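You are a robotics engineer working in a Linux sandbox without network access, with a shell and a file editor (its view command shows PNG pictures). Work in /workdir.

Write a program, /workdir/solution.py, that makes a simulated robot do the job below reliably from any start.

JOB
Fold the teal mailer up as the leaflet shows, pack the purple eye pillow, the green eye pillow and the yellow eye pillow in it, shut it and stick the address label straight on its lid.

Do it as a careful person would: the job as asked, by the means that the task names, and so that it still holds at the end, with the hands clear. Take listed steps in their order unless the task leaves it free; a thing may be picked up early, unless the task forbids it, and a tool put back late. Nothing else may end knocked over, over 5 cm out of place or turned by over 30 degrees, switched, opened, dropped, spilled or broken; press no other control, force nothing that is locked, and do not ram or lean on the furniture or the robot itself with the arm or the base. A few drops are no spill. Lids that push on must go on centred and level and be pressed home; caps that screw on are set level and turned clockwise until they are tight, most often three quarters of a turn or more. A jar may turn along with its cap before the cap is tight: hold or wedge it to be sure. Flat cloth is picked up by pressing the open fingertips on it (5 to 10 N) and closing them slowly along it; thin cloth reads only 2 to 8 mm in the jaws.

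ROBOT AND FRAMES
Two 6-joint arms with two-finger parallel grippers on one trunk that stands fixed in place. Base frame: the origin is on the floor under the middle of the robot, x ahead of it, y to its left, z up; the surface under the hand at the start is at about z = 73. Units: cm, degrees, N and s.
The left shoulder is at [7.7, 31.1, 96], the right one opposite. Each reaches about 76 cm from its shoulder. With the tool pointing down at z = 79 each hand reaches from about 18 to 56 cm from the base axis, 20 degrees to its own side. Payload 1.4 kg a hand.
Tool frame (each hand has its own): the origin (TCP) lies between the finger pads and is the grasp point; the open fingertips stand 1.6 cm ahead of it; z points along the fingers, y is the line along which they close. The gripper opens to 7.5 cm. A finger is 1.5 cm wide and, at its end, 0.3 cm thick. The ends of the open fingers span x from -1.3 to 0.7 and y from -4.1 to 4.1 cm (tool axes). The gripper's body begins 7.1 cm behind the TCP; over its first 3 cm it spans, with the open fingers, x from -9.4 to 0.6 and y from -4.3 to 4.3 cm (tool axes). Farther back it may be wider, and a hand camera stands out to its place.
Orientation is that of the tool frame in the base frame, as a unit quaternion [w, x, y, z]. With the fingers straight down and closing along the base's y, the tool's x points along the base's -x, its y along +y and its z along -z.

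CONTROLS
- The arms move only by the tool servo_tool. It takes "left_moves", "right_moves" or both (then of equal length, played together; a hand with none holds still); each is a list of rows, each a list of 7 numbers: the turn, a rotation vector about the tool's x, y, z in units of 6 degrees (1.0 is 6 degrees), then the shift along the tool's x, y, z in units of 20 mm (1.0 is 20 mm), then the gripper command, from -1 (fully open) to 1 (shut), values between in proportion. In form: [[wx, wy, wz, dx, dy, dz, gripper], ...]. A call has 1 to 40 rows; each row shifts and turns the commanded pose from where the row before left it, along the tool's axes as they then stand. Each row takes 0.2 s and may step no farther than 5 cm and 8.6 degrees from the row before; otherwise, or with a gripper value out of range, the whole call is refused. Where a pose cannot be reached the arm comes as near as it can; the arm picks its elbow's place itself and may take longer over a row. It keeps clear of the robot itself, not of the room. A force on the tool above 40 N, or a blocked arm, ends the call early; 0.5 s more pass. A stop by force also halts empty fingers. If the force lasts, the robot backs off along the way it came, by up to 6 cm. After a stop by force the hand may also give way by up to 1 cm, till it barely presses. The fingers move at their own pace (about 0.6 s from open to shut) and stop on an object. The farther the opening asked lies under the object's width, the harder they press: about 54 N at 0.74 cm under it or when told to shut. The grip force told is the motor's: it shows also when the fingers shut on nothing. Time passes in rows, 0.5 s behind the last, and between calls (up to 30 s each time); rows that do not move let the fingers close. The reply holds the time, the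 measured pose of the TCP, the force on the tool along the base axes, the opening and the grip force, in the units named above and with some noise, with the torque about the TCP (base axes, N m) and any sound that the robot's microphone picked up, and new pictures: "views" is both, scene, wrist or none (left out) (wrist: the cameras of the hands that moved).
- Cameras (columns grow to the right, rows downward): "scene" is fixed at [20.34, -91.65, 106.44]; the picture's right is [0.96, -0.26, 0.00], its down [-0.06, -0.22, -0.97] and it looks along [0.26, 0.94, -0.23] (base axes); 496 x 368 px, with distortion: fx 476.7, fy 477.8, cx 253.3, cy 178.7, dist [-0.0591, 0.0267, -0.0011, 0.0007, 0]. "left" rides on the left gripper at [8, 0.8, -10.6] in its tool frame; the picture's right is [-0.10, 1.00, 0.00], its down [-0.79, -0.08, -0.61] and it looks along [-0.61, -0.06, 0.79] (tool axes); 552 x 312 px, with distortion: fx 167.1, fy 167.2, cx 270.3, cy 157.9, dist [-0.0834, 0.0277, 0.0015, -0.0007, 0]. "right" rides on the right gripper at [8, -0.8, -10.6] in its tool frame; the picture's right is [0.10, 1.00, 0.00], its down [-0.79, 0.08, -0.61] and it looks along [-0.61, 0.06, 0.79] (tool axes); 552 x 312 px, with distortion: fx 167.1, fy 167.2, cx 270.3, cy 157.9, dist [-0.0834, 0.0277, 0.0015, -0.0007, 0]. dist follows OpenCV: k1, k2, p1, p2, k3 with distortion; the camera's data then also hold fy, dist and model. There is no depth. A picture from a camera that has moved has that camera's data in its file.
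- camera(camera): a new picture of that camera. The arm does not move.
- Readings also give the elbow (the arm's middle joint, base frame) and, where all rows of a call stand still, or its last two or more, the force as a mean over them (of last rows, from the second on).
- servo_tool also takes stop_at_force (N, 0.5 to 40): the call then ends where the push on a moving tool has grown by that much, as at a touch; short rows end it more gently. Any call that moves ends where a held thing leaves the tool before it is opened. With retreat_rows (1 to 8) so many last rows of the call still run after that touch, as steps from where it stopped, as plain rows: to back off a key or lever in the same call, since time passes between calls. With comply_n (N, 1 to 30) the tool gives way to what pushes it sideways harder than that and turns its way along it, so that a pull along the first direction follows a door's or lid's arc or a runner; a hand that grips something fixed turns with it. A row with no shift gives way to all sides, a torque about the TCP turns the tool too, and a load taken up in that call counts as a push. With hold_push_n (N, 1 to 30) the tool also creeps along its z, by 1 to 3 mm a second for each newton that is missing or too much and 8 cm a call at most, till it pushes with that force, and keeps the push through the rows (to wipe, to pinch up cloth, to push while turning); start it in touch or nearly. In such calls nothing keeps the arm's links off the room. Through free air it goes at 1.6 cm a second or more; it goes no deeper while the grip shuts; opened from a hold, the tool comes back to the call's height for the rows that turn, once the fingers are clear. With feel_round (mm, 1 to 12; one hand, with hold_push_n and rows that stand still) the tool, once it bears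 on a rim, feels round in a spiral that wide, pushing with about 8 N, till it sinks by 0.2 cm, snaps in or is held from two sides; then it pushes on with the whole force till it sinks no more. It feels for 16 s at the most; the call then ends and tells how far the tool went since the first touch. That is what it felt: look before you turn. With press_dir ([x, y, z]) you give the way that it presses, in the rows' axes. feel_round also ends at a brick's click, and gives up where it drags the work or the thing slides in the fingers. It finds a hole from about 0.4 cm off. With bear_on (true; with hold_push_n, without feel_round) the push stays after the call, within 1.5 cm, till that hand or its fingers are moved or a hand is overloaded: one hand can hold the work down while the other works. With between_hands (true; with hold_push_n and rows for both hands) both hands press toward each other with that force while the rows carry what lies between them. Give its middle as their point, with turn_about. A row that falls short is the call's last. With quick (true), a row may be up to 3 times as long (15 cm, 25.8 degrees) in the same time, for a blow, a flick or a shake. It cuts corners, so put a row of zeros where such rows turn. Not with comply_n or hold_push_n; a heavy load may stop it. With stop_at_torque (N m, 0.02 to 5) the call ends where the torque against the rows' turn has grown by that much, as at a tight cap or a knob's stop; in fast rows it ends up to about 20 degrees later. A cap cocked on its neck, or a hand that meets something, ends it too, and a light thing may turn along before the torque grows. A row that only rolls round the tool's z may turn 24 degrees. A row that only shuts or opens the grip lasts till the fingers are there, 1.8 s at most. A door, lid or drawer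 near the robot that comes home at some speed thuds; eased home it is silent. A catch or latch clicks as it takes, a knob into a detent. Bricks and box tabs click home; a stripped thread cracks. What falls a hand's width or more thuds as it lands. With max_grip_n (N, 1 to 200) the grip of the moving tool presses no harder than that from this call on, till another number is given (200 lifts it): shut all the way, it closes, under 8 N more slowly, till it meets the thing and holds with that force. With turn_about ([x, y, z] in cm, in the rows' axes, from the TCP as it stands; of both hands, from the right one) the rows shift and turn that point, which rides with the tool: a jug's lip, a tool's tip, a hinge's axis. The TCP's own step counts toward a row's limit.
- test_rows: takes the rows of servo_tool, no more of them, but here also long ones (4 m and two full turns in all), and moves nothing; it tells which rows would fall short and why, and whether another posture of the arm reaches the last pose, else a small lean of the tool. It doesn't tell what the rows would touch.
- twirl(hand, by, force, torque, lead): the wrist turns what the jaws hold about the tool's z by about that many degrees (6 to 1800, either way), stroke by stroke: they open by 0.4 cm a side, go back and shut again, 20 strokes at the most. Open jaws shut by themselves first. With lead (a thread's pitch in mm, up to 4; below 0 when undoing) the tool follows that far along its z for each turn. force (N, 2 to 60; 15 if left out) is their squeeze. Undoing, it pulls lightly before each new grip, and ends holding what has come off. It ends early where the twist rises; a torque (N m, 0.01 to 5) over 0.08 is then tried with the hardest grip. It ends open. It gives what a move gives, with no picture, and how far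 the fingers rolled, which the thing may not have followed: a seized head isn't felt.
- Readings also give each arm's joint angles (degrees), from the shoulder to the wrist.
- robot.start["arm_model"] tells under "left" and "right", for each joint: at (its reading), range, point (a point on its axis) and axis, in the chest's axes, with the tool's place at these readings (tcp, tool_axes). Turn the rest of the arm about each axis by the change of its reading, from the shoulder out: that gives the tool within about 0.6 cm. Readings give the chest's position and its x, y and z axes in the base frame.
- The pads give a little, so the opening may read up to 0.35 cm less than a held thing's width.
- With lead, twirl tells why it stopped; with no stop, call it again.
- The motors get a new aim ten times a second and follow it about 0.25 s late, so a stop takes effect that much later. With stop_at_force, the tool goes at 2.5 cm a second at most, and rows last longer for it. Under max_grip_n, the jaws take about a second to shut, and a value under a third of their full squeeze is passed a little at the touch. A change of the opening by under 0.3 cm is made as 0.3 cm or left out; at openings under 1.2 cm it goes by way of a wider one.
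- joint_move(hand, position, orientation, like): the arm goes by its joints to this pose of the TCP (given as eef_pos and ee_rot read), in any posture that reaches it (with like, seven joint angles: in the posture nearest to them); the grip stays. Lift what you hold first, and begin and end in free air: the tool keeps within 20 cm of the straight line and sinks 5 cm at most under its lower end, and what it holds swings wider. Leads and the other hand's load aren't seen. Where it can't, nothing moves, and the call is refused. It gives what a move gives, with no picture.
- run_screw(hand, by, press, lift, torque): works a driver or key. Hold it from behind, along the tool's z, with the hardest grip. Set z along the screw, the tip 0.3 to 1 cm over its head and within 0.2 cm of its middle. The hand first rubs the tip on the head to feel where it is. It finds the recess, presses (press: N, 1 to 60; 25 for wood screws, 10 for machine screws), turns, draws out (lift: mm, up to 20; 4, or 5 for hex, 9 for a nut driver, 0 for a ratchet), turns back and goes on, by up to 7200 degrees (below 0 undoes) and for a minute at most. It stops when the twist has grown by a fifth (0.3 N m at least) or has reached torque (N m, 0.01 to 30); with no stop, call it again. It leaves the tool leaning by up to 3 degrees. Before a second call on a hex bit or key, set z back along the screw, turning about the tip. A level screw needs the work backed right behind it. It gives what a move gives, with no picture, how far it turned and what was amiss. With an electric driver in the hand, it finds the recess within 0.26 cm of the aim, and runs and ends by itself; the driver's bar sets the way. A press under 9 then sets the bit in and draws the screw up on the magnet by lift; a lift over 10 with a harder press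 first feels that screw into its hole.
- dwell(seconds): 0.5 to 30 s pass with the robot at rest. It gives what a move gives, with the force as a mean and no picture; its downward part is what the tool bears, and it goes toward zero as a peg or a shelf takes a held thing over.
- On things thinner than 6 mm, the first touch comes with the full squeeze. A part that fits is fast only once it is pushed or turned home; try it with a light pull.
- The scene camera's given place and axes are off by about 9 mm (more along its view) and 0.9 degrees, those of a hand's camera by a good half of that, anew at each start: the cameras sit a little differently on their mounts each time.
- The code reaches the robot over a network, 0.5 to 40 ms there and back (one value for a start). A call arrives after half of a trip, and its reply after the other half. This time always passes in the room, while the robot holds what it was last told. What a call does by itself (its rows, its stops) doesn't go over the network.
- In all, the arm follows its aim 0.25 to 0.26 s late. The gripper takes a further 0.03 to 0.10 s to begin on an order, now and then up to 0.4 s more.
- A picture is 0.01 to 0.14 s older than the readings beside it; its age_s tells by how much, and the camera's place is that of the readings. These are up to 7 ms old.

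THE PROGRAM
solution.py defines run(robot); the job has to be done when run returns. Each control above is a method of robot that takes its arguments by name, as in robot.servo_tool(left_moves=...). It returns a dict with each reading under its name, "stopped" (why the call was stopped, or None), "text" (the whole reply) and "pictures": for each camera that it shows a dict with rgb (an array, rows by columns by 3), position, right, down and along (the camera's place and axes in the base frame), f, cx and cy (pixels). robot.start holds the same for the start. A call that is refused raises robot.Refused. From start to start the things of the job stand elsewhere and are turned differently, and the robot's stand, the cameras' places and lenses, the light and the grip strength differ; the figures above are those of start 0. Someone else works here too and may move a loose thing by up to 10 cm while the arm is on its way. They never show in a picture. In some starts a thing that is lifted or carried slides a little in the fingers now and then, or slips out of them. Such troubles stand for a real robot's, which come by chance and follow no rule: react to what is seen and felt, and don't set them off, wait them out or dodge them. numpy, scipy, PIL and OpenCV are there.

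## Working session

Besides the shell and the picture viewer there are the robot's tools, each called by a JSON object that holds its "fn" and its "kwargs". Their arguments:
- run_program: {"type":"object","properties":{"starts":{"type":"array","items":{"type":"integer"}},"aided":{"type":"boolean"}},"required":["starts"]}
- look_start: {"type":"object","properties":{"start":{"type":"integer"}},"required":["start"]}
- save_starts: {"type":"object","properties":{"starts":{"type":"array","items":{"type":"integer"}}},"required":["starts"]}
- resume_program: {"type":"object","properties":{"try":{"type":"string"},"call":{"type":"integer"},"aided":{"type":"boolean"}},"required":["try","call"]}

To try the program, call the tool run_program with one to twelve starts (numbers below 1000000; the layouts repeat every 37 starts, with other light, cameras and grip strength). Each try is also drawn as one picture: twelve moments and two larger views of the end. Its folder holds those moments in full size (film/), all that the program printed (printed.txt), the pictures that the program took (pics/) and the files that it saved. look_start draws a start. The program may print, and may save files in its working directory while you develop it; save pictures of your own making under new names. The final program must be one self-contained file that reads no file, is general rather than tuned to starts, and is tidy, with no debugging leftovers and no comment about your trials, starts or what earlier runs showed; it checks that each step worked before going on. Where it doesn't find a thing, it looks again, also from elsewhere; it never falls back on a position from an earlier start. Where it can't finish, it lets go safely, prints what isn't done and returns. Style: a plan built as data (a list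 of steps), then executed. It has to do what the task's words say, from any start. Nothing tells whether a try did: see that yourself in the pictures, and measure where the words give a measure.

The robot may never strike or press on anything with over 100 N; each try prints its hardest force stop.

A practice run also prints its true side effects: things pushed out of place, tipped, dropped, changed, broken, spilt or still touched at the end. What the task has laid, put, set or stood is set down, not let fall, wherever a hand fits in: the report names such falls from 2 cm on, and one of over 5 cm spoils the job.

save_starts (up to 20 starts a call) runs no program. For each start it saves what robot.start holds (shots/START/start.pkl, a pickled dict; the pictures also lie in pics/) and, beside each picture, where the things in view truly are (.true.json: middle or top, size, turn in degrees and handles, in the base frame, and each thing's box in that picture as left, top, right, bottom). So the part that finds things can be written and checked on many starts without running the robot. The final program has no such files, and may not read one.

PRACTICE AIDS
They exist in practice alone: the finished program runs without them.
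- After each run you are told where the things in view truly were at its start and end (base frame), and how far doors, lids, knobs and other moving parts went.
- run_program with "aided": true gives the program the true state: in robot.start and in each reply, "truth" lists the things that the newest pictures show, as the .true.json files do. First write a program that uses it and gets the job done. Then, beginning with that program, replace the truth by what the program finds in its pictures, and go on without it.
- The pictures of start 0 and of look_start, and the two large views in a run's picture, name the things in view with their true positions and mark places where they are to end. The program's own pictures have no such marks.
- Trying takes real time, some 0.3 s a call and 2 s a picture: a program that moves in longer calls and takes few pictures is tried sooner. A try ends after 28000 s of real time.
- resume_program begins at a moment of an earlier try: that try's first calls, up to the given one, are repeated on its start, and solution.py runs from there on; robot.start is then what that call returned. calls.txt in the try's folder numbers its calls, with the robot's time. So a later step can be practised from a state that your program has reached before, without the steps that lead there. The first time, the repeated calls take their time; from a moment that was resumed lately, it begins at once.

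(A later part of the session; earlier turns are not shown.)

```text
truly, parts that move: teal mailer front wall turns from 90 (shut) to 0 (open) degrees: 0 at the start, 0 to 91.2 on the way, 89.5 at the end; teal mailer left inner wall turns from 90 (shut) to 0 (open) degrees: 0 at the start, -0.1 to 110.3 on the way, 92.6 at the end; teal mailer right front ear turns from 90 (shut) to 0 (open) degrees: -0 at the start, -0 to 166.2 on the way, 89.6 at the end; teal mailer left wall top turns from 90 (shut) to 0 (open) degrees: 0 at the start, 0 to 99.4 on the way, 86.8 at the end; teal mailer left front ear turns from 90 (shut) to 0 (open) degrees: -0 at the start, -0 to 164.8 on the way, 89.6 at the end; teal mailer left outer wall turns from 90 (shut) to 0 (open) degrees: 0 at the start, 0 to 90.4 on the way, 89.6 at the end; teal mailer right outer wall turns from 90 (shut) to 0 (open) degrees: 0 at the start, -0.1 to 90.4 on the way, 89.6 at the end; teal mailer right wall top turns from 90 (shut) to 0 (open) degrees: 0 at the start, 0 to 99.2 on the way, 87.6 at the end
The mailer is folded, packed, shut and labelled.

start 267: the program ran to its end; ended at 256 s after 176 calls; force stops 0; side effects: none; picture: runs/143_start267/film.png
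truly, at the start (base frame, cm): teal mailer middle [31.2, 3.9, 73.1], turned -84.0 degrees; eye pillow middle [51.8, 29.0, 73.9], turned -117.0 degrees; teal mailer inside top [31.6, 3.9, 73.3], turned -84.0 degrees; eye pillow middle [21.5, 42.2, 73.9], turned 28.0 degrees; eye pillow middle [37.5, 41.4, 73.9], turned 138.0 degrees; address label middle [51.8, -22.1, 80.5], turned -84.0 degrees; teal mailer front wall middle [21.4, 2.8, 73.1], turned to 0.0 degrees (shut 90.0, open 0.0); teal mailer right front ear middle [22.9, -10.6, 73.1], turned to -0.0 degrees (shut 90.0, open 0.0); teal mailer right outer wall middle [32.7, -10.1, 73.1], turned to 0.0 degrees (shut 90.0, open 0.0); teal mailer back wall middle [41.1, 4.9, 73.1], turned to -0.0 degrees (shut 90.0, open 0.0); teal mailer right wall top middle [33.1, -13.7, 73.1], turned to 0.0 degrees (shut 90.0, open 0.0); teal mailer left front ear middle [20.1, 16.3, 73.1], turned to -0.0 degrees (shut 90.0, open 0.0); teal mailer left outer wall middle [29.8, 17.9, 73.1], turned to 0.0 degrees (shut 90.0, open 0.0); teal mailer left inner wall middle [29.0, 25.0, 73.1], turned to 0.0 degrees (shut 90.0, open 0.0); teal mailer left wall top middle [29.4, 21.5, 73.1], turned to 0.0 degrees (shut 90.0, open 0.0); teal mailer right back ear middle [42.4, -8.5, 73.1], turned to 0.0 degrees (shut 90.0, open 0.0)
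truly, at the end (base frame, cm): teal mailer middle [29.0, 6.0, 73.1], turned -68.0 degrees; eye pillow middle [42.7, 46.3, 73.9], turned -180.0 degrees; teal mailer inside top [29.4, 6.2, 73.3], turned -68.0 degrees; eye pillow middle [21.5, 42.2, 73.9], turned 28.0 degrees; eye pillow middle [33.9, 48.0, 73.9], turned 180.0 degrees; address label middle [51.8, -22.1, 80.5], turned -84.0 degrees; teal mailer left lid wing middle [37.1, 22.2, 84.3], turned to 21.6 degrees (shut 90.0, open 0.0); teal mailer left back ear middle [31.8, 21.7, 75.7], turned to 0.1 degrees (shut 90.0, open 0.0); teal mailer left inner wall middle [21.0, 25.7, 73.2], turned to -0.0 degrees (shut 90.0, open 0.0); teal mailer left wall top middle [22.4, 22.4, 73.2], turned to 0.5 degrees (shut 90.0, open 0.0); teal mailer left outer wall middle [23.7, 19.1, 73.1], turned to -0.0 degrees (shut 90.0, open 0.0); cheek plate middle [41.7, -49.6, 76.4], turned -90.0 degrees; teal mailer tuck flap middle [47.2, 13.4, 91.4], turned to 0.2 degrees (shut 90.0, open 0.0); guide rod middle [28.4, -53.0, 75.0], turned -90.0 degrees; teal mailer lid middle [42.2, 11.4, 83.7], turned to 2.0 degrees (shut 90.0, open 0.0); tear bar middle [23.5, -53.0, 75.4], turned -90.0 degrees
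truly, parts that move: teal mailer front wall turns from 90 (shut) to 0 (open) degrees: 0 at the start, 0 to 0.2 on the way, 0.2 at the end; teal mailer right front ear turns from 90 (shut) to 0 (open) degrees: -0 at the start, -0 to 1.3 on the way, 1 at the end; teal mailer right outer wall turns from 90 (shut) to 0 (open) degrees: 0 at the start, 0 to 0.9 on the way, 0 at the end; teal mailer back wall turns from 90 (shut) to 0 (open) degrees: -0 at the start, -0.1 to 53.1 on the way, 53.1 at the end; teal mailer right wall top turns from 90 (shut) to 0 (open) degrees: 0 at the start, 0 to 0.5 on the way, 0.4 at the end; teal mailer left front ear turns from 90 (shut) to 0 (open) degrees: -0 at the start, -0 to 0.2 on the way, 0.2 at the end; teal mailer left outer wall turns from 90 (shut) to 0 (open) degrees: 0 at the start, 0 to 0.1 on the way, -0 at the end; teal mailer left inner wall turns from 90 (shut) to 0 (open) degrees: 0 at the start, 0 to 0 on the way, -0 at the end
Could not raise the back wall: the mailer is not in sight. Not done: raise the back wall, crease the back wall, slide the mailer back, fold the front and the right side, fold the left side, pack the purple eye pillow, pack the green eye pillow, pack the yellow eye pillow, fold the flaps of the lid, tuck the lid in, press the lid home, stick the label on, take the hands away.

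start 279: the program ran to its end; ended at 912 s after 581 calls; force stops 0; side effects: none; picture: runs/143_start279/film.png
truly, at the start (base frame, cm): teal mailer middle [27.5, -1.3, 73.1], turned -94.0 degrees; eye pillow middle [21.7, 36.4, 73.9], turned 171.0 degrees; teal mailer inside top [27.9, -1.4, 73.3], turned -94.0 degrees; eye pillow middle [34.9, 35.5, 73.9], turned -31.0 degrees; eye pillow middle [44.3, 20.8, 73.9], turned 71.0 degrees; address label middle [45.9, -24.6, 80.5], turned -125.0 degrees; teal mailer right outer wall middle [26.5, -15.4, 73.1], turned to 0.0 degrees (shut 90.0, open 0.0); teal mailer back wall middle [37.4, -2.0, 73.1], turned to -0.0 degrees (shut 90.0, open 0.0); teal mailer front wall middle [17.6, -0.6, 73.1], turned to 0.0 degrees (shut 90.0, open 0.0); teal mailer right back ear middle [36.3, -15.5, 73.1], turned to 0.0 degrees (shut 90.0, open 0.0); teal mailer right wall top middle [26.2, -19.0, 73.1], turned to 0.0 degrees (shut 90.0, open 0.0); teal mailer right front ear middle [16.8, -14.1, 73.1], turned to -0.0 degrees (shut 90.0, open 0.0); teal mailer left inner wall middle [29.0, 19.8, 73.1], turned to 0.0 degrees (shut 90.0, open 0.0); teal mailer right inner wall middle [26.0, -22.5, 73.1], turned to 0.0 degrees (shut 90.0, open 0.0); teal mailer left outer wall middle [28.5, 12.7, 73.1], turned to 0.0 degrees (shut 90.0, open 0.0); teal mailer left wall top middle [28.8, 16.3, 73.1], turned to 0.0 degrees (shut 90.0, open 0.0)
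truly, at the end (base frame, cm): address label middle [45.0, 10.0, 79.6], turned -87.0 degrees; teal mailer left wall top middle [43.3, 22.5, 79.7], turned to 87.5 degrees (shut 90.0, open 0.0); teal mailer left front ear middle [39.6, 22.2, 76.3], turned to 89.6 degrees (shut 90.0, open 0.0); teal mailer left outer wall middle [43.3, 22.8, 76.4], turned to 89.6 degrees (shut 90.0, open 0.0); teal mailer left inner wall middle [43.4, 22.1, 76.5], turned to 91.9 degrees (shut 90.0, open 0.0); label feeder middle [49.0, -26.8, 76.7], turned -125.0 degrees; foam insert middle [31.7, 53.5, 75.3], turned -89.0 degrees; teal mailer front wall middle [37.6, 11.4, 76.4], turned to 89.2 degrees (shut 90.0, open 0.0); teal mailer lid middle [44.3, 12.0, 79.4], turned to 90.9 degrees (shut 90.0, open 0.0); teal mailer tuck flap middle [37.9, 11.5, 76.3], turned to 88.7 degrees (shut 90.0, open 0.0); cheek plate middle [41.7, -54.6, 76.4], turned -90.0 degrees; greeting card middle [49.3, 52.5, 76.6], turned -90.0 degrees; guide rod middle [28.4, -58.0, 75.0], turned -90.0 degrees; tear bar middle [23.5, -58.0, 75.4], turned -90.0 degrees; card holder middle [49.2, 52.5, 73.9], turned -90.0 degrees; cheek plate middle [41.7, -58.2, 76.4], turned -90.0 degrees
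truly, parts that move: teal mailer right outer wall turns from 90 (shut) to 0 (open) degrees: 0 at the start, -0.1 to 90.4 on the way, 89.6 at the end; teal mailer back wall turns from 90 (shut) to 0 (open) degrees: -0 at the start, -0.1 to 149.6 on the way, 91.2 at the end; teal mailer front wall turns from 90 (shut) to 0 (open) degrees: 0 at the start, 0 to 89.5 on the way, 89.2 at the end; teal mailer right back ear turns from 90 (shut) to 0 (open) degrees: 0 at the start, -13.6 to 169.1 on the way, 89.6 at the end; teal mailer right wall top turns from 90 (shut) to 0 (open) degrees: 0 at the start, 0 to 99.4 on the way, 84.7 at the end; teal mailer right front ear turns from 90 (shut) to 0 (open) degrees: -0 at the start, -0 to 163.3 on the way, 89.6 at the end; teal mailer left inner wall turns from 90 (shut) to 0 (open) degrees: 0 at the start, 0 to 111.3 on the way, 91.9 at the end; teal mailer right inner wall turns from 90 (shut) to 0 (open) degrees: 0 at the start, 0 to 108.4 on the way, 94.7 at the end
The mailer is folded, packed, shut and labelled.

start 271: the program ran to its end; ended at 832 s after 513 calls; force stops 0; side effects: none; picture: runs/143_start271/film.png
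truly, at the start (base frame, cm): teal mailer middle [37.3, -7.7, 73.1], turned -95.0 degrees; eye pillow middle [31.9, 19.7, 73.9], turned 146.0 degrees; teal mailer inside top [37.7, -7.7, 73.3], turned -95.0 degrees; eye pillow middle [49.9, 23.0, 73.9], turned 165.0 degrees; eye pillow middle [64.7, 17.8, 73.9], turned 169.0 degrees; address label middle [57.9, -41.7, 80.5], turned -95.0 degrees; teal mailer right front ear middle [26.4, -20.3, 73.1], turned to -0.0 degrees (shut 90.0, open 0.0); teal mailer right outer wall middle [36.1, -21.8, 73.1], turned to 0.0 degrees (shut 90.0, open 0.0); teal mailer front wall middle [27.5, -6.8, 73.1], turned to 0.0 degrees (shut 90.0, open 0.0); teal mailer right wall top middle [35.8, -25.3, 73.1], turned to 0.0 degrees (shut 90.0, open 0.0); foam insert middle [41.7, 38.5, 75.3], turned -89.0 degrees; teal mailer right inner wall middle [35.5, -28.8, 73.1], turned to 0.0 degrees (shut 90.0, open 0.0); gift tray middle [41.7, 57.0, 75.1], turned -90.0 degrees; teal mailer right back ear middle [45.9, -22.0, 73.1], turned to 0.0 degrees (shut 90.0, open 0.0); teal mailer back wall middle [47.2, -8.6, 73.1], turned to -0.0 degrees (shut 90.0, open 0.0); teal mailer left front ear middle [28.8, 6.6, 73.1], turned to -0.0 degrees (shut 90.0, open 0.0)
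truly, at the end (base frame, cm): address label middle [47.9, -0.3, 79.6], turned -79.0 degrees; foam insert middle [41.7, 38.5, 75.3], turned -89.0 degrees; teal mailer left wall top middle [45.2, 12.3, 79.7], turned to 85.8 degrees (shut 90.0, open 0.0); teal mailer left outer wall middle [45.2, 12.6, 76.4], turned to 89.6 degrees (shut 90.0, open 0.0); teal mailer left inner wall middle [45.3, 11.9, 76.5], turned to 93.5 degrees (shut 90.0, open 0.0); gift tray middle [41.7, 57.0, 75.1], turned -90.0 degrees; greeting card middle [59.3, 37.5, 76.6], turned -90.0 degrees; card holder middle [59.2, 37.5, 73.9], turned -90.0 degrees; lavender tube middle [59.2, 44.5, 76.8], turned -90.0 degrees; teal mailer right wall top middle [49.6, -8.3, 79.7], turned to 85.6 degrees (shut 90.0, open 0.0); teal mailer right outer wall middle [49.7, -8.6, 76.4], turned to 89.6 degrees (shut 90.0, open 0.0); teal mailer right inner wall middle [49.6, -7.9, 76.5], turned to 93.8 degrees (shut 90.0, open 0.0); roll-on bottle middle [59.2, 50.0, 76.2], turned -90.0 degrees; label feeder middle [61.7, -42.0, 76.7], turned -95.0 degrees; teal mailer lid middle [47.5, 2.0, 79.4], turned to 90.9 degrees (shut 90.0, open 0.0); teal mailer front wall middle [40.9, 0.6, 76.4], turned to 89.3 degrees (shut 90.0, open 0.0)
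truly, parts that move: teal mailer right front ear turns from 90 (shut) to 0 (open) degrees: -0 at the start, -0.4 to 170 on the way, 89.6 at the end; teal mailer right outer wall turns from 90 (shut) to 0 (open) degrees: 0 at the start, -0.1 to 90.4 on the way, 89.6 at the end; teal mailer front wall turns from 90 (shut) to 0 (open) degrees: 0 at the start, 0 to 89.8 on the way, 89.3 at the end; teal mailer right wall top turns from 90 (shut) to 0 (open) degrees: 0 at the start, 0 to 98.3 on the way, 85.6 at the end; teal mailer right inner wall turns from 90 (shut) to 0 (open) degrees: 0 at the start, 0 to 110.9 on the way, 93.8 at the end; teal mailer right back ear turns from 90 (shut) to 0 (open) degrees: 0 at the start, -13.7 to 168.6 on the way, 89.6 at the end; teal mailer back wall turns from 90 (shut) to 0 (open) degrees: -0 at the start, -0.1 to 149.7 on the way, 91.1 at the end; teal mailer left front ear turns from 90 (shut) to 0 (open) degrees: -0 at the start, -0 to 163.2 on the way, 89.6 at the end
The mailer is folded, packed, shut and labelled.

start 285: the program ran to its end; ended at 946 s after 589 calls; force stops 0; side effects: none; picture: runs/143_start285/film.png
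truly, at the start (base frame, cm): teal mailer middle [35.0, -18.6, 73.1], turned -87.0 degrees; eye pillow middle [32.9, 18.4, 73.9], turned 103.0 degrees; teal mailer inside top [35.4, -18.6, 73.3], turned -87.0 degrees; eye pillow middle [45.9, 14.6, 73.9], turned 22.0 degrees; eye pillow middle [62.1, 10.5, 73.9], turned -14.0 degrees; address label middle [47.3, -52.5, 80.5], turned -98.0 degrees; foam insert middle [41.7, 38.5, 75.3], turned -89.0 degrees; gift tray middle [41.7, 57.0, 75.1], turned -90.0 degrees; teal mailer front wall middle [25.1, -19.1, 73.1], turned to 0.0 degrees (shut 90.0, open 0.0); teal mailer right front ear middle [26.0, -32.6, 73.1], turned to -0.0 degrees (shut 90.0, open 0.0); teal mailer right outer wall middle [35.8, -32.7, 73.1], turned to 0.0 degrees (shut 90.0, open 0.0); teal mailer right wall top middle [36.0, -36.2, 73.1], turned to 0.0 degrees (shut 90.0, open 0.0); lavender tube middle [59.2, 44.5, 76.8], turned -90.0 degrees; teal mailer right inner wall middle [36.2, -39.8, 73.1], turned to 0.0 degrees (shut 90.0, open 0.0); roll-on bottle middle [59.2, 50.0, 76.2], turned -90.0 degrees; teal mailer back wall middle [44.9, -18.0, 73.1], turned to -0.0 degrees (shut 90.0, open 0.0)
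truly, at the end (base frame, cm): address label middle [45.9, -0.8, 79.6], turned -76.0 degrees; foam insert middle [41.4, 41.5, 75.3], turned -90.0 degrees; teal mailer left wall top middle [42.7, 11.7, 79.6], turned to 90.8 degrees (shut 90.0, open 0.0); gift tray middle [41.7, 57.0, 75.1], turned -90.0 degrees; teal mailer left outer wall middle [42.7, 12.0, 76.4], turned to 89.6 degrees (shut 90.0, open 0.0); teal mailer left inner wall middle [42.8, 11.3, 76.4], turned to 88.6 degrees (shut 90.0, open 0.0); teal mailer right wall top middle [47.7, -8.8, 79.7], turned to 88.1 degrees (shut 90.0, open 0.0); greeting card middle [59.3, 37.5, 76.6], turned -90.0 degrees; teal mailer right outer wall middle [47.8, -9.1, 76.4], turned to 89.6 degrees (shut 90.0, open 0.0); teal mailer right inner wall middle [47.6, -8.4, 76.5], turned to 91.3 degrees (shut 90.0, open 0.0); label feeder middle [51.0, -53.0, 76.7], turned -98.0 degrees; lavender tube middle [59.2, 44.5, 76.8], turned -90.0 degrees; card holder middle [59.2, 37.5, 73.9], turned -90.0 degrees; roll-on bottle middle [59.2, 50.0, 76.2], turned -90.0 degrees; teal mailer front wall middle [38.7, -0.1, 76.4], turned to 89.3 degrees (shut 90.0, open 0.0); teal mailer tuck flap middle [39.0, -0.1, 76.3], turned to 88.6 degrees (shut 90.0, open 0.0)
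truly, parts that move: teal mailer front wall turns from 90 (shut) to 0 (open) degrees: 0 at the start, 0 to 89.5 on the way, 89.3 at the end; teal mailer right front ear turns from 90 (shut) to 0 (open) degrees: -0 at the start, -0.3 to 168.9 on the way, 89.6 at the end; teal mailer right outer wall turns from 90 (shut) to 0 (open) degrees: 0 at the start, -0.1 to 90.4 on the way, 89.6 at the end; teal mailer right wall top turns from 90 (shut) to 0 (open) degrees: 0 at the start, 0 to 99.3 on the way, 88.1 at the end; teal mailer right inner wall turns from 90 (shut) to 0 (open) degrees: 0 at the start, 0 to 111.3 on the way, 91.3 at the end; teal mailer back wall turns from 90 (shut) to 0 (open) degrees: -0 at the start, -0 to 150.1 on the way, 91 at the end; teal mailer right back ear turns from 90 (shut) to 0 (open) degrees: 0 at the start, -21.2 to 171 on the way, 89.6 at the end; teal mailer left front ear turns from 90 (shut) to 0 (open) degrees: -0 at the start, -0 to 164 on the way, 89.6 at the end
The mailer is folded, packed, shut and labelled.

start 282: the program ran to its end; ended at 1009 s after 618 calls; force stops 1, the hardest at 40 N; side effects: none; picture: runs/143_start282/film.png
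truly, at the start (base frame, cm): teal mailer middle [43.5, -7.7, 73.1], turned -117.0 degrees; eye pillow middle [37.7, 26.5, 73.9], turned -89.0 degrees; teal mailer inside top [43.9, -7.9, 73.3], turned -117.0 degrees; eye pillow middle [63.2, 25.2, 73.9], turned 35.0 degrees; eye pillow middle [64.9, 11.2, 73.9], turned 134.0 degrees; address label middle [61.7, -40.8, 80.5], turned -109.0 degrees; teal mailer right outer wall middle [37.2, -20.3, 73.1], turned to 0.0 degrees (shut 90.0, open 0.0); teal mailer right wall top middle [35.6, -23.5, 73.1], turned to 0.0 degrees (shut 90.0, open 0.0); teal mailer right front ear middle [28.8, -15.4, 73.1], turned to -0.0 degrees (shut 90.0, open 0.0); teal mailer right inner wall middle [34.0, -26.6, 73.1], turned to 0.0 degrees (shut 90.0, open 0.0); teal mailer left front ear middle [40.9, 8.8, 73.1], turned to -0.0 degrees (shut 90.0, open 0.0); teal mailer right back ear middle [46.2, -24.1, 73.1], turned to 0.0 degrees (shut 90.0, open 0.0); teal mailer front wall middle [34.7, -3.3, 73.1], turned to 0.0 degrees (shut 90.0, open 0.0); teal mailer back wall middle [52.4, -12.1, 73.1], turned to -0.0 degrees (shut 90.0, open 0.0); teal mailer left wall top middle [51.5, 8.1, 73.1], turned to 0.0 degrees (shut 90.0, open 0.0); teal mailer left inner wall middle [53.1, 11.3, 73.1], turned to 0.0 degrees (shut 90.0, open 0.0)
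truly, at the end (base frame, cm): address label middle [46.8, 1.1, 79.6], turned -77.0 degrees; foam insert middle [46.7, 38.5, 75.3], turned -89.0 degrees; teal mailer left wall top middle [43.4, 13.1, 79.7], turned to 87.9 degrees (shut 90.0, open 0.0); teal mailer left outer wall middle [43.3, 13.5, 76.4], turned to 89.6 degrees (shut 90.0, open 0.0); teal mailer left inner wall middle [43.5, 12.8, 76.5], turned to 91.5 degrees (shut 90.0, open 0.0); teal mailer left lid wing middle [43.7, 11.8, 77.0], turned to 103.0 degrees (shut 90.0, open 0.0); gift tray middle [46.7, 57.0, 75.1], turned -90.0 degrees; teal mailer right wall top middle [48.6, -7.2, 79.7], turned to 88.5 degrees (shut 90.0, open 0.0); teal mailer right outer wall middle [48.7, -7.6, 76.4], turned to 89.6 degrees (shut 90.0, open 0.0); teal mailer right inner wall middle [48.5, -6.9, 76.5], turned to 90.8 degrees (shut 90.0, open 0.0); teal mailer lid middle [46.0, 3.0, 79.4], turned to 90.9 degrees (shut 90.0, open 0.0); teal mailer front wall middle [39.5, 1.3, 76.4], turned to 89.2 degrees (shut 90.0, open 0.0); teal mailer tuck flap middle [39.8, 1.4, 76.3], turned to 88.7 degrees (shut 90.0, open 0.0); greeting card middle [64.3, 37.5, 76.6], turned -90.0 degrees; lavender tube middle [64.2, 44.5, 76.8], turned -90.0 degrees; card holder middle [64.2, 37.5, 73.9], turned -90.0 degrees
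truly, parts that move: teal mailer right outer wall turns from 90 (shut) to 0 (open) degrees: 0 at the start, -0.1 to 90.3 on the way, 89.6 at the end; teal mailer right wall top turns from 90 (shut) to 0 (open) degrees: 0 at the start, 0 to 98.9 on the way, 88.5 at the end; teal mailer right front ear turns from 90 (shut) to 0 (open) degrees: -0 at the start, -0.7 to 169.7 on the way, 89.6 at the end; teal mailer right inner wall turns from 90 (shut) to 0 (open) degrees: 0 at the start, -0.1 to 110.5 on the way, 90.8 at the end; teal mailer left front ear turns from 90 (shut) to 0 (open) degrees: -0 at the start, -0 to 167.1 on the way, 89.6 at the end; teal mailer right back ear turns from 90 (shut) to 0 (open) degrees: 0 at the start, -16.4 to 172 on the way, 89.6 at the end; teal mailer front wall turns from 90 (shut) to 0 (open) degrees: 0 at the start, -0.3 to 89.5 on the way, 89.2 at the end; teal mailer back wall turns from 90 (shut) to 0 (open) degrees: -0 at the start, -0.1 to 150.4 on the way, 91.2 at the end
The mailer is folded, packed, shut and labelled.

start 280: the program ran to its end; ended at 841 s after 522 calls; force stops 0; side effects: none; picture: runs/143_start280/film.png
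truly, at the start (base frame, cm): teal mailer middle [41.7, 3.5, 73.1], turned -110.0 degrees; eye pillow middle [32.6, 37.0, 73.9], turned -154.0 degrees; teal mailer inside top [42.0, 3.4, 73.3], turned -110.0 degrees; eye pillow middle [47.7, 38.8, 73.9], turned -179.0 degrees; eye pillow middle [64.7, 20.9, 73.9], turned -10.0 degrees; address label middle [56.8, -26.8, 80.5], turned -120.0 degrees; teal mailer left front ear middle [37.0, 19.5, 73.1], turned to -0.0 degrees (shut 90.0, open 0.0); teal mailer right front ear middle [27.9, -5.9, 73.1], turned to -0.0 degrees (shut 90.0, open 0.0); teal mailer left outer wall middle [46.4, 16.8, 73.1], turned to 0.0 degrees (shut 90.0, open 0.0); teal mailer left wall top middle [47.6, 20.2, 73.1], turned to 0.0 degrees (shut 90.0, open 0.0); teal mailer front wall middle [32.4, 6.8, 73.1], turned to 0.0 degrees (shut 90.0, open 0.0); teal mailer left inner wall middle [48.8, 23.5, 73.1], turned to 0.0 degrees (shut 90.0, open 0.0); teal mailer right outer wall middle [36.9, -9.8, 73.1], turned to 0.0 degrees (shut 90.0, open 0.0); teal mailer right wall top middle [35.7, -13.1, 73.1], turned to 0.0 degrees (shut 90.0, open 0.0); teal mailer right inner wall middle [34.5, -16.5, 73.1], turned to 0.0 degrees (shut 90.0, open 0.0); teal mailer right back ear middle [46.3, -12.5, 73.1], turned to 0.0 degrees (shut 90.0, open 0.0)
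truly, at the end (base frame, cm): address label middle [46.6, 0.1, 79.6], turned -78.0 degrees; teal mailer left wall top middle [43.7, 12.2, 79.7], turned to 89.9 degrees (shut 90.0, open 0.0); foam insert middle [41.7, 53.5, 75.3], turned -89.0 degrees; teal mailer left outer wall middle [43.7, 12.5, 76.4], turned to 89.6 degrees (shut 90.0, open 0.0); teal mailer left inner wall middle [43.8, 11.8, 76.4], turned to 89.5 degrees (shut 90.0, open 0.0); tear bar middle [33.5, -58.0, 75.4], turned -90.0 degrees; guide rod middle [38.4, -58.0, 75.0], turned -90.0 degrees; bar holder middle [35.7, -58.0, 74.0], turned -90.0 degrees; teal mailer right wall top middle [48.0, -8.4, 79.7], turned to 87.7 degrees (shut 90.0, open 0.0); label feeder middle [60.1, -28.7, 76.7], turned -120.0 degrees; teal mailer right outer wall middle [48.1, -8.7, 76.4], turned to 89.6 degrees (shut 90.0, open 0.0); cheek plate middle [51.7, -54.6, 76.4], turned -90.0 degrees; teal mailer right inner wall middle [48.0, -8.0, 76.5], turned to 91.7 degrees (shut 90.0, open 0.0); teal mailer right lid wing middle [47.8, -7.4, 77.0], turned to 94.0 degrees (shut 90.0, open 0.0); cheek plate middle [51.7, -58.2, 76.4], turned -90.0 degrees; teal mailer lid middle [45.9, 1.9, 79.4], turned to 90.9 degrees (shut 90.0, open 0.0)
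truly, parts that move: teal mailer left front ear turns from 90 (shut) to 0 (open) degrees: -0 at the start, -0 to 165.6 on the way, 89.6 at the end; teal mailer right front ear turns from 90 (shut) to 0 (open) degrees: -0 at the start, -0 to 168.5 on the way, 89.6 at the end; teal mailer left outer wall turns from 90 (shut) to 0 (open) degrees: 0 at the start, 0 to 90.4 on the way, 89.6 at the end; teal mailer left wall top turns from 90 (shut) to 0 (open) degrees: 0 at the start, 0 to 99.1 on the way, 89.9 at the end; teal mailer front wall turns from 90 (shut) to 0 (open) degrees: 0 at the start, 0 to 89.5 on the way, 89.2 at the end; teal mailer left inner wall turns from 90 (shut) to 0 (open) degrees: 0 at the start, 0 to 110.4 on the way, 89.5 at the end; teal mailer right outer wall turns from 90 (shut) to 0 (open) degrees: 0 at the start, -0.1 to 90.4 on the way, 89.6 at the end; teal mailer right wall top turns from 90 (shut) to 0 (open) degrees: 0 at the start, 0 to 99.5 on the way, 87.7 at the end
The mailer is folded, packed, shut and labelled.

start 259: the program ran to its end; ended at 992 s after 623 calls; force stops 1, the hardest at 40 N; side effects: none; picture: runs/143_start259/film.png
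truly, at the start (base frame, cm): teal mailer middle [36.6, -9.5, 73.1], turned -86.0 degrees; eye pillow middle [33.2, 30.1, 73.9], turned -172.0 degrees; teal mailer inside top [37.0, -9.5, 73.3], turned -86.0 degrees; eye pillow middle [45.2, 27.2, 73.9], turned 16.0 degrees; eye pillow middle [61.6, 17.0, 73.9], turned -49.0 degrees; address label middle [47.6, -43.8, 80.5], turned -122.0 degrees; teal mailer left inner wall middle [35.0, 11.6, 73.1], turned to 0.0 degrees (shut 90.0, open 0.0); teal mailer left wall top middle [35.3, 8.1, 73.1], turned to 0.0 degrees (shut 90.0, open 0.0); teal mailer left outer wall middle [35.5, 4.5, 73.1], turned to 0.0 degrees (shut 90.0, open 0.0); teal mailer left back ear middle [45.3, 4.7, 73.1], turned to 0.0 degrees (shut 90.0, open 0.0); teal mailer front wall middle [26.8, -10.3, 73.1], turned to 0.0 degrees (shut 90.0, open 0.0); teal mailer left front ear middle [25.8, 3.2, 73.1], turned to -0.0 degrees (shut 90.0, open 0.0); teal mailer right front ear middle [27.9, -23.7, 73.1], turned to -0.0 degrees (shut 90.0, open 0.0); foam insert middle [36.7, 43.5, 75.3], turned -89.0 degrees; teal mailer left lid wing middle [55.4, 4.1, 73.1], turned to 0.0 degrees (shut 90.0, open 0.0); teal mailer right outer wall middle [37.7, -23.6, 73.1], turned to 0.0 degrees (shut 90.0, open 0.0)
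truly, at the end (base frame, cm): address label middle [46.6, 0.4, 79.6], turned -78.0 degrees; foam insert middle [36.7, 43.5, 75.3], turned -89.0 degrees; teal mailer left wall top middle [43.6, 12.5, 79.6], turned to 91.6 degrees (shut 90.0, open 0.0); teal mailer left outer wall middle [43.6, 12.8, 76.4], turned to 89.6 degrees (shut 90.0, open 0.0); label feeder middle [50.9, -45.7, 76.7], turned -122.0 degrees; teal mailer left inner wall middle [43.7, 12.1, 76.4], turned to 87.8 degrees (shut 90.0, open 0.0); greeting card middle [54.3, 42.5, 76.6], turned -90.0 degrees; card holder middle [54.2, 42.5, 73.9], turned -90.0 degrees; lavender tube middle [54.2, 49.5, 76.8], turned -90.0 degrees; gift tray middle [36.7, 62.0, 75.1], turned -90.0 degrees; teal mailer right wall top middle [48.1, -8.0, 79.7], turned to 87.2 degrees (shut 90.0, open 0.0); teal mailer right outer wall middle [48.2, -8.4, 76.4], turned to 89.6 degrees (shut 90.0, open 0.0); teal mailer right inner wall middle [48.0, -7.7, 76.5], turned to 92.2 degrees (shut 90.0, open 0.0); roll-on bottle middle [54.2, 55.0, 76.2], turned -90.0 degrees; teal mailer lid middle [45.9, 2.2, 79.4], turned to 90.9 degrees (shut 90.0, open 0.0); teal mailer front wall middle [39.3, 0.8, 76.4], turned to 89.2 degrees (shut 90.0, open 0.0)
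truly, parts that move: teal mailer left inner wall turns from 90 (shut) to 0 (open) degrees: 0 at the start, -0.1 to 110.6 on the way, 87.8 at the end; teal mailer left wall top turns from 90 (shut) to 0 (open) degrees: 0 at the start, 0 to 99.5 on the way, 91.6 at the end; teal mailer left outer wall turns from 90 (shut) to 0 (open) degrees: 0 at the start, 0 to 90.4 on the way, 89.6 at the end; teal mailer left back ear turns from 90 (shut) to 0 (open) degrees: 0 at the start, -31.3 to 157.8 on the way, 89.6 at the end; teal mailer front wall turns from 90 (shut) to 0 (open) degrees: 0 at the start, 0 to 89.6 on the way, 89.2 at the end; teal mailer left front ear turns from 90 (shut) to 0 (open) degrees: -0 at the start, -0 to 164.7 on the way, 89.6 at the end; teal mailer right front ear turns from 90 (shut) to 0 (open) degrees: -0 at the start, -0 to 164.7 on the way, 89.6 at the end; teal mailer left lid wing turns from 90 (shut) to 0 (open) degrees: 0 at the start, -19.6 to 172 on the way, 103.2 at the end
The mailer is folded, packed, shut and labelled.

start 237: the program ran to its end; ended at 822 s after 522 calls; force stops 0; side effects: none; picture: runs/143_start237/film.png
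truly, at the start (base frame, cm): teal mailer middle [39.5, -2.0, 73.1], turned -78.0 degrees; eye pillow middle [36.8, 35.0, 73.9], turned 109.0 degrees; teal mailer inside top [39.9, -1.9, 73.3], turned -78.0 degrees; eye pillow middle [50.7, 31.4, 73.9], turned 0.0 degrees; eye pillow middle [64.6, 28.5, 73.9], turned 164.0 degrees; address label middle [58.3, -25.2, 80.5], turned -87.0 degrees; teal mailer front wall middle [29.9, -4.1, 73.1], turned to 0.0 degrees (shut 90.0, open 0.0); teal mailer right front ear middle [32.9, -17.2, 73.1], turned to -0.0 degrees (shut 90.0, open 0.0); teal mailer right outer wall middle [42.5, -15.7, 73.1], turned to 0.0 degrees (shut 90.0, open 0.0); teal mailer right wall top middle [43.3, -19.2, 73.1], turned to 0.0 degrees (shut 90.0, open 0.0); teal mailer left front ear middle [27.1, 9.1, 73.1], turned to -0.0 degrees (shut 90.0, open 0.0); teal mailer right inner wall middle [44.1, -22.7, 73.1], turned to 0.0 degrees (shut 90.0, open 0.0); teal mailer back wall middle [49.2, 0.2, 73.1], turned to -0.0 degrees (shut 90.0, open 0.0); teal mailer left inner wall middle [35.0, 18.8, 73.1], turned to 0.0 degrees (shut 90.0, open 0.0); teal mailer right back ear middle [52.0, -13.0, 73.1], turned to 0.0 degrees (shut 90.0, open 0.0); teal mailer left outer wall middle [36.5, 11.8, 73.1], turned to 0.0 degrees (shut 90.0, open 0.0)
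truly, at the end (base frame, cm): address label middle [47.3, 0.6, 79.7], turned -78.0 degrees; teal mailer left wall top middle [44.2, 12.5, 79.7], turned to 89.2 degrees (shut 90.0, open 0.0); foam insert middle [41.7, 53.5, 75.3], turned -89.0 degrees; teal mailer left outer wall middle [44.2, 12.8, 76.4], turned to 89.6 degrees (shut 90.0, open 0.0); teal mailer left inner wall middle [44.3, 12.1, 76.5], turned to 90.2 degrees (shut 90.0, open 0.0); tear bar middle [33.5, -58.0, 75.4], turned -90.0 degrees; guide rod middle [38.4, -58.0, 75.0], turned -90.0 degrees; bar holder middle [35.7, -58.0, 74.0], turned -90.0 degrees; teal mailer right wall top middle [48.6, -8.1, 79.6], turned to 92.2 degrees (shut 90.0, open 0.0); cheek plate middle [51.7, -54.6, 76.4], turned -90.0 degrees; teal mailer right outer wall middle [48.7, -8.4, 76.4], turned to 89.6 degrees (shut 90.0, open 0.0); teal mailer right inner wall middle [48.5, -7.7, 76.4], turned to 87.2 degrees (shut 90.0, open 0.0); label feeder middle [62.1, -25.0, 76.7], turned -87.0 degrees; cheek plate middle [51.7, -58.2, 76.4], turned -90.0 degrees; teal mailer lid middle [46.5, 2.2, 79.4], turned to 90.9 degrees (shut 90.0, open 0.0); greeting card middle [59.3, 52.5, 76.6], turned -90.0 degrees
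truly, parts that move: teal mailer front wall turns from 90 (shut) to 0 (open) degrees: 0 at the start, 0 to 89.4 on the way, 89.2 at the end; teal mailer right front ear turns from 90 (shut) to 0 (open) degrees: -0 at the start, -0 to 165 on the way, 89.6 at the end; teal mailer right outer wall turns from 90 (shut) to 0 (open) degrees: 0 at the start, -0.1 to 90.4 on the way, 89.6 at the end; teal mailer right wall top turns from 90 (shut) to 0 (open) degrees: 0 at the start, 0 to 99.4 on the way, 92.2 at the end; teal mailer left front ear turns from 90 (shut) to 0 (open) degrees: -0 at the start, -0 to 164.4 on the way, 89.6 at the end; teal mailer right inner wall turns from 90 (shut) to 0 (open) degrees: 0 at the start, 0 to 110.9 on the way, 87.2 at the end; teal mailer back wall turns from 90 (shut) to 0 (open) degrees: -0 at the start, -0.1 to 149.8 on the way, 91.1 at the end; teal mailer left inner wall turns from 90 (shut) to 0 (open) degrees: 0 at the start, -0.1 to 109.5 on the way, 90.2 at the end
The mailer is folded, packed, shut and labelled.

start 244: the program ran to its end; ended at 216 s after 153 calls; force stops 0; side effects: none; picture: runs/143_start244/film.png
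truly, at the start (base frame, cm): teal mailer middle [29.2, -10.7, 73.1], turned -73.0 degrees; eye pillow middle [26.7, 25.6, 73.9], turned -51.0 degrees; teal mailer inside top [29.6, -10.6, 73.3], turned -73.0 degrees; eye pillow middle [45.3, 31.1, 73.9], turned 122.0 degrees; eye pillow middle [49.4, 16.2, 73.9], turned 17.0 degrees; address label middle [51.3, -35.5, 80.5], turned -98.0 degrees; teal mailer back wall middle [38.7, -7.8, 73.1], turned to -0.0 degrees (shut 90.0, open 0.0); teal mailer left back ear middle [34.6, 5.1, 73.1], turned to 0.0 degrees (shut 90.0, open 0.0); teal mailer front wall middle [19.8, -13.6, 73.1], turned to 0.0 degrees (shut 90.0, open 0.0); teal mailer left inner wall middle [23.0, 9.6, 73.1], turned to 0.0 degrees (shut 90.0, open 0.0); teal mailer right outer wall middle [33.4, -24.2, 73.1], turned to 0.0 degrees (shut 90.0, open 0.0); teal mailer left lid wing middle [44.6, 6.7, 73.1], turned to 0.0 degrees (shut 90.0, open 0.0); teal mailer left wall top middle [24.0, 6.2, 73.1], turned to 0.0 degrees (shut 90.0, open 0.0); teal mailer right back ear middle [42.6, -20.7, 73.1], turned to 0.0 degrees (shut 90.0, open 0.0); teal mailer right wall top middle [34.5, -27.6, 73.1], turned to 0.0 degrees (shut 90.0, open 0.0); teal mailer right front ear middle [23.9, -26.5, 73.1], turned to -0.0 degrees (shut 90.0, open 0.0)
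truly, at the end (base frame, cm): teal mailer middle [29.5, -11.9, 73.1], turned -71.0 degrees; eye pillow middle [26.7, 25.6, 73.9], turned -51.0 degrees; teal mailer inside top [29.9, -11.8, 73.3], turned -71.0 degrees; eye pillow middle [52.0, 31.7, 73.9], turned 13.0 degrees; eye pillow middle [43.6, 31.9, 73.9], turned 1.0 degrees; address label middle [51.3, -35.5, 80.5], turned -98.0 degrees; foam insert middle [31.7, 43.5, 75.3], turned -89.0 degrees; teal mailer right inner wall middle [36.3, -32.0, 73.2], turned to -0.0 degrees (shut 90.0, open 0.0); teal mailer right wall top middle [35.2, -28.6, 73.2], turned to 0.4 degrees (shut 90.0, open 0.0); teal mailer right outer wall middle [34.0, -25.2, 73.2], turned to 0.1 degrees (shut 90.0, open 0.0); teal mailer right front ear middle [24.6, -27.8, 73.2], turned to 0.0 degrees (shut 90.0, open 0.0); teal mailer right back ear middle [43.1, -21.5, 73.2], turned to 0.2 degrees (shut 90.0, open 0.0); greeting card middle [49.3, 42.5, 76.6], turned -90.0 degrees; card holder middle [49.2, 42.5, 73.9], turned -90.0 degrees; teal mailer front wall middle [20.2, -15.1, 73.2], turned to 0.1 degrees (shut 90.0, open 0.0); lavender tube middle [49.2, 49.5, 76.8], turned -90.0 degrees
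truly, parts that move: teal mailer back wall turns from 90 (shut) to 0 (open) degrees: -0 at the start, -0 to -0 on the way, -0 at the end; teal mailer left back ear turns from 90 (shut) to 0 (open) degrees: 0 at the start, 0 to 0 on the way, 0 at the end; teal mailer front wall turns from 90 (shut) to 0 (open) degrees: 0 at the start, 0 to 0.1 on the way, 0.1 at the end; teal mailer left inner wall turns from 90 (shut) to 0 (open) degrees: 0 at the start, 0 to 0 on the way, -0 at the end; teal mailer right outer wall turns from 90 (shut) to 0 (open) degrees: 0 at the start, 0 to 0.2 on the way, 0.1 at the end; teal mailer left lid wing turns from 90 (shut) to 0 (open) degrees: 0 at the start, 0 to 0 on the way, 0 at the end; teal mailer left wall top turns from 90 (shut) to 0 (open) degrees: 0 at the start, 0 to 0.2 on the way, 0.2 at the end; teal mailer right back ear turns from 90 (shut) to 0 (open) degrees: 0 at the start, 0 to 0.2 on the way, 0.2 at the end
Could not lay the mailer straight: a pose is out of reach. Not done: lay the mailer straight, raise the back wall, crease the back wall, slide the mailer back, fold the front and the right side, fold the left side, pack the purple eye pillow, pack the green eye pillow, pack the yellow eye pillow, fold the flaps of the lid, tuck the lid in, press the lid home, stick the label on, take the hands away.
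```

```bash
cd /workdir; cmp solution.py old/solution_142.py && echo same; for s in 244 267 239; do echo "== $s"; awk '$1>=52{printf "%s:%.1f%s ", $1,$2-t,substr($4,1,1)} {t=$2}' runs/143_start$s/calls.txt | cut -c1-1900; echo; ls runs/143_start$s/pics | grep png | awk -F_ '$1>62{printf "%d%s ",$1,substr($2,1,1)}'; echo; done; sed -n 1,22p src/8a_survey.py
```

```text
same
== 244
52:0.0c 53:20.3s 54:0.0c 55:1.4s 56:3.5s 57:1.0s 58:3.7s 59:0.9s 60:0.9s 61:1.3s 62:1.2s 63:0.9s 64:1.7s 65:0.0c 66:1.6s 67:0.7s 68:3.6s 69:1.0s 70:1.5s 71:1.0s 72:0.7s 73:1.4s 74:1.3s 75:1.1s 76:2.9s 77:2.3s 78:1.4s 79:0.0c 80:0.1c 81:1.2s 82:2.0s 83:1.5d 84:0.8j 85:0.8j 86:0.8s 87:1.3s 88:1.6s 89:0.7s 90:1.4s 91:1.5s 92:2.2s 93:1.1s 94:0.1c 95:0.0c 96:0.1c 97:2.0s 98:1.2s 99:0.1c 100:0.0c 101:1.3s 102:2.0s 103:1.5d 104:0.8j 105:0.8j 106:0.7s 107:1.3s 108:1.6s 109:0.7s 110:1.4s 111:1.6s 112:2.1s 113:1.2s 114:0.0c 115:0.1c 116:0.0c 117:2.0s 118:1.6s 119:0.0c 120:0.1c 121:1.3s 122:1.9s 123:1.6d 124:0.8j 125:0.7j 126:0.8s 127:1.3s 128:1.6s 129:0.8s 130:1.3s 131:1.5s 132:2.0s 133:1.4s 134:0.0c 135:0.1c 136:0.0c 137:2.0s 138:1.6s 139:0.0c 140:0.1c 141:1.2s 142:2.0s 143:1.6d 144:0.8j 145:0.7j 146:0.8s 147:1.3s 148:1.6s 149:0.7s 150:1.4s 151:1.6s 152:2.1s 153:1.6s 

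65l 78l 95r 96s 112l 113r 114s 117r 118s 133l 134r 135s 138r 139s 154l 155r 156s 159r 160s 
== 267
52:0.0c 53:25.5s 54:0.1c 55:1.6s 56:3.7s 57:1.0s 58:1.5s 59:0.9s 60:1.4s 61:1.3s 62:0.9s 63:3.7s 64:0.0c 65:1.6s 66:3.5s 67:1.0s 68:2.7s 69:0.9s 70:0.8s 71:0.7s 72:1.3s 73:1.3s 74:1.0s 75:3.1s 76:1.5s 77:1.7s 78:0.0c 79:0.1c 80:1.2s 81:5.0s 82:1.1s 83:0.0c 84:0.0c 85:0.1c 86:2.2s 87:0.1c 88:0.0c 89:1.5s 90:2.3s 91:2.3s 92:1.9s 93:1.8s 94:1.9s 95:1.7s 96:0.1c 97:0.0c 98:0.9s 99:0.0c 100:0.0c 101:1.5s 102:0.7s 103:2.3s 104:2.4s 105:1.8s 106:1.7s 107:3.5d 108:1.8s 109:2.4s 110:2.1s 111:0.0c 112:0.1c 113:1.9s 114:0.0c 115:0.1c 116:3.6s 117:2.6s 118:0.0c 119:0.0c 120:3.3s 121:1.3s 122:3.1s 123:4.1s 124:1.6d 125:0.7j 126:0.9j 127:0.7s 128:1.5s 129:1.5s 130:3.8s 131:1.5s 132:0.0c 133:0.1c 134:0.0c 135:2.2s 136:1.1s 137:0.1c 138:0.0c 139:0.0c 140:2.8s 141:2.0s 142:0.0c 143:0.0c 144:0.1c 145:2.3s 146:1.6s 147:0.0c 148:0.0c 149:0.1c 150:2.2s 151:1.1s 152:0.0c 153:0.0c 154:0.1c 155:3.0s 156:1.9s 157:0.0c 158:0.0c 159:0.1c 160:2.5s 161:1.5s 162:0.1c 163:0.0c 164:0.0c 165:2.2s 166:1.2s 167:0.0c 168:0.0c 169:0.1c 170:2.7s 171:1.9s 172:0.1c 173:0.0c 174:0.0c 175:2.4s 176:1.5s 

65l 77l 94r 95s 99l 100r 101s 103l 104s 113l 114s 116l 117s 130l 131s 133r 134s 137l 138s 153l 154r 155s 158l 159r 160s 163l 164r 165s 168l 169r 170s 173l 174r 175s 178l 179r 180s 183l 184r 185s 188l 189r 190s 193l 194r 195s 
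== 239
52:0.0c 53:24.6s 54:0.0c 55:1.4s 56:3.9s 57:0.9s 58:4.8s 59:0.9s 60:0.7s 61:1.3s 62:1.4s 63:0.9s 64:2.1s 65:0.0c 66:1.6s 67:3.7s 68:1.0s 69:2.1s 70:0.9s 71:0.8s 72:0.7s 73:1.3s 74:1.3s 75:1.0s 76:4.6s 77:0.0c 78:1.6s 79:3.9s 80:0.9s 81:4.7s 82:0.9s 83:0.7s 84:0.7s 85:1.4s 86:1.3s 87:0.9s 88:3.0s 89:3.0s 90:1.3s 91:0.0c 92:0.1c 93:1.2s 94:6.4s 95:1.1s 96:0.0c 97:0.0c 98:0.1c 99:1.2s 100:0.9s 101:0.0c 102:0.0c 103:1.3s 104:4.5s 105:1.2s 106:0.0c 107:0.0c 108:0.0c 109:1.9s 110:0.1c 111:0.0c 112:1.4s 113:0.8s 114:0.7s 115:2.3s 116:2.3s 117:1.4s 118:2.2s 119:3.5d 120:1.8s 121:2.3s 122:2.1s 123:0.0c 124:0.1c 125:1.8s 126:0.1c 127:0.0c 128:3.7s 129:2.5s 130:0.0c 131:0.0c 132:3.3s 133:1.3s 134:2.6s 135:3.9s 136:3.0s 137:1.9s 138:1.9s 139:3.2s 140:0.0c 141:0.0c 142:1.0s 143:1.9s 144:4.0s 145:1.5s 146:0.0c 147:0.0c 148:0.1c 149:2.0s 150:0.0c 151:0.0c 152:3.7s 153:2.6s 154:0.0c 155:0.1c 156:3.2s 157:1.3s 158:2.6s 159:3.9s 160:3.1s 161:1.7s 162:1.9s 163:3.2s 164:0.0c 165:0.0c 166:2.0s 167:0.0c 168:0.1c 169:3.8s 170:4.4s 171:4.5s 172:1.6s 173:1.5s 174:1.5s 175:5.2s 176:3.3s 177:0.0c 178:0.0c 179:7.7s 180:0.0c 181:0.0c 182:3.1s 183:1.3s 184:1.1s 185:0.7s 186:1.3s 187:2.0s 188:6.4s 189:2.5s 190:0.0c 191:0.0c 192:0.0c 193:4.7s 194:0.0c 195:0.1c 196:2.7s 197:0.7s 198:1.1s 199:0.7s 200:1.4s 201:1.9s 202:5.7s 203:0.7s 204:0.0c 205:0.0c 206:0.1c 207:4.5s 208:0.0c 209:0.0c 210:2.6s 211:0.7s 212:1.1s 213:0.7s 214:1.4s 215:1.7s 216:0.7s 217:1.4s 218:1.5s 219:3.5s 220:1.6s 221:0.0c 222:0.1c 223:0.0c 224:4.1s 225:0.0c 226:0.1c 227:2.1s 228:1.2s 229:1.1s 230:0.8s 231:1.3s 232:1.5s 233:0.8s 234:1.5s 235:4.7s 236:1.9s 

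65l 78l 93l 109r 110s 115l 116r 117s 120r 121s 125l 126r 127s 129l 130s 143l 144s 146r 147s 150l 151s 161l 162s 167l 168r 169s 171r 172s 175l 176s 186l 187s 189r 190s 200l 201s 203l 204s 214l 215r 216s 218l 219s 228l 229r 230s 232l 233s 245l 246r 247s 249l 250s 
# ---------------------------------------------------------------- finding the things and making room

# Joint angles, alike for both arms, from which the hand cameras see the table in many different ways.
SURVEY = [(0, 21, 112, 69, 40, -85), (26, 42, 83, 15, 42, -79), (11, 19, 141, -41, 70, -100),
          (63, 19, 138, -35, 144, -43), (26, 4, 123, 54, 113, -95), (61, 49, 84, 74, 141, -70),
          (9, 19, 143, -24, 36, 101), (62, 6, 102, 55, 111, 58), (33, 63, 36, 80, 51, 33), (-4, 46, 68, 82, 71, 38)]
UPRIGHT = {'front': 90, 'back': 90}
ROLLED = {h: {f'{h} {name}': 90 for name in ('outer', 'top', 'inner', 'front ear', 'back ear')} for h in HANDS}
TRAY = {**UPRIGHT, **ROLLED[LEFT], **ROLLED[RIGHT]}
# For each part of the work: its waypoints, the creases that are bent by then, and the x that suit it, best first.
PARTS = {'flat': (flat_work, {}, (37, 35.5, 34, 32.5, 31)),
         'front': (front_work, {'back': 70}, (41, 42.5, 39.5)),
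         RIGHT: (lambda card: side_work(card, RIGHT), UPRIGHT, (41, 39.5, 42.5)),
         LEFT: (lambda card: side_work(card, LEFT), {**UPRIGHT, **ROLLED[RIGHT]}, (41, 39.5, 42.5)),
         'pack': (pack_work, TRAY, (39.5, 41, 38)),
         'lid': (lid_work, TRAY, (48, 46.5, 45)),
         'shut': (shut_work, TRAY, (43.5, 45, 42))}


def balls_round(points, radius):
    return np.c_[points, np.full(len(points), radius)]
```

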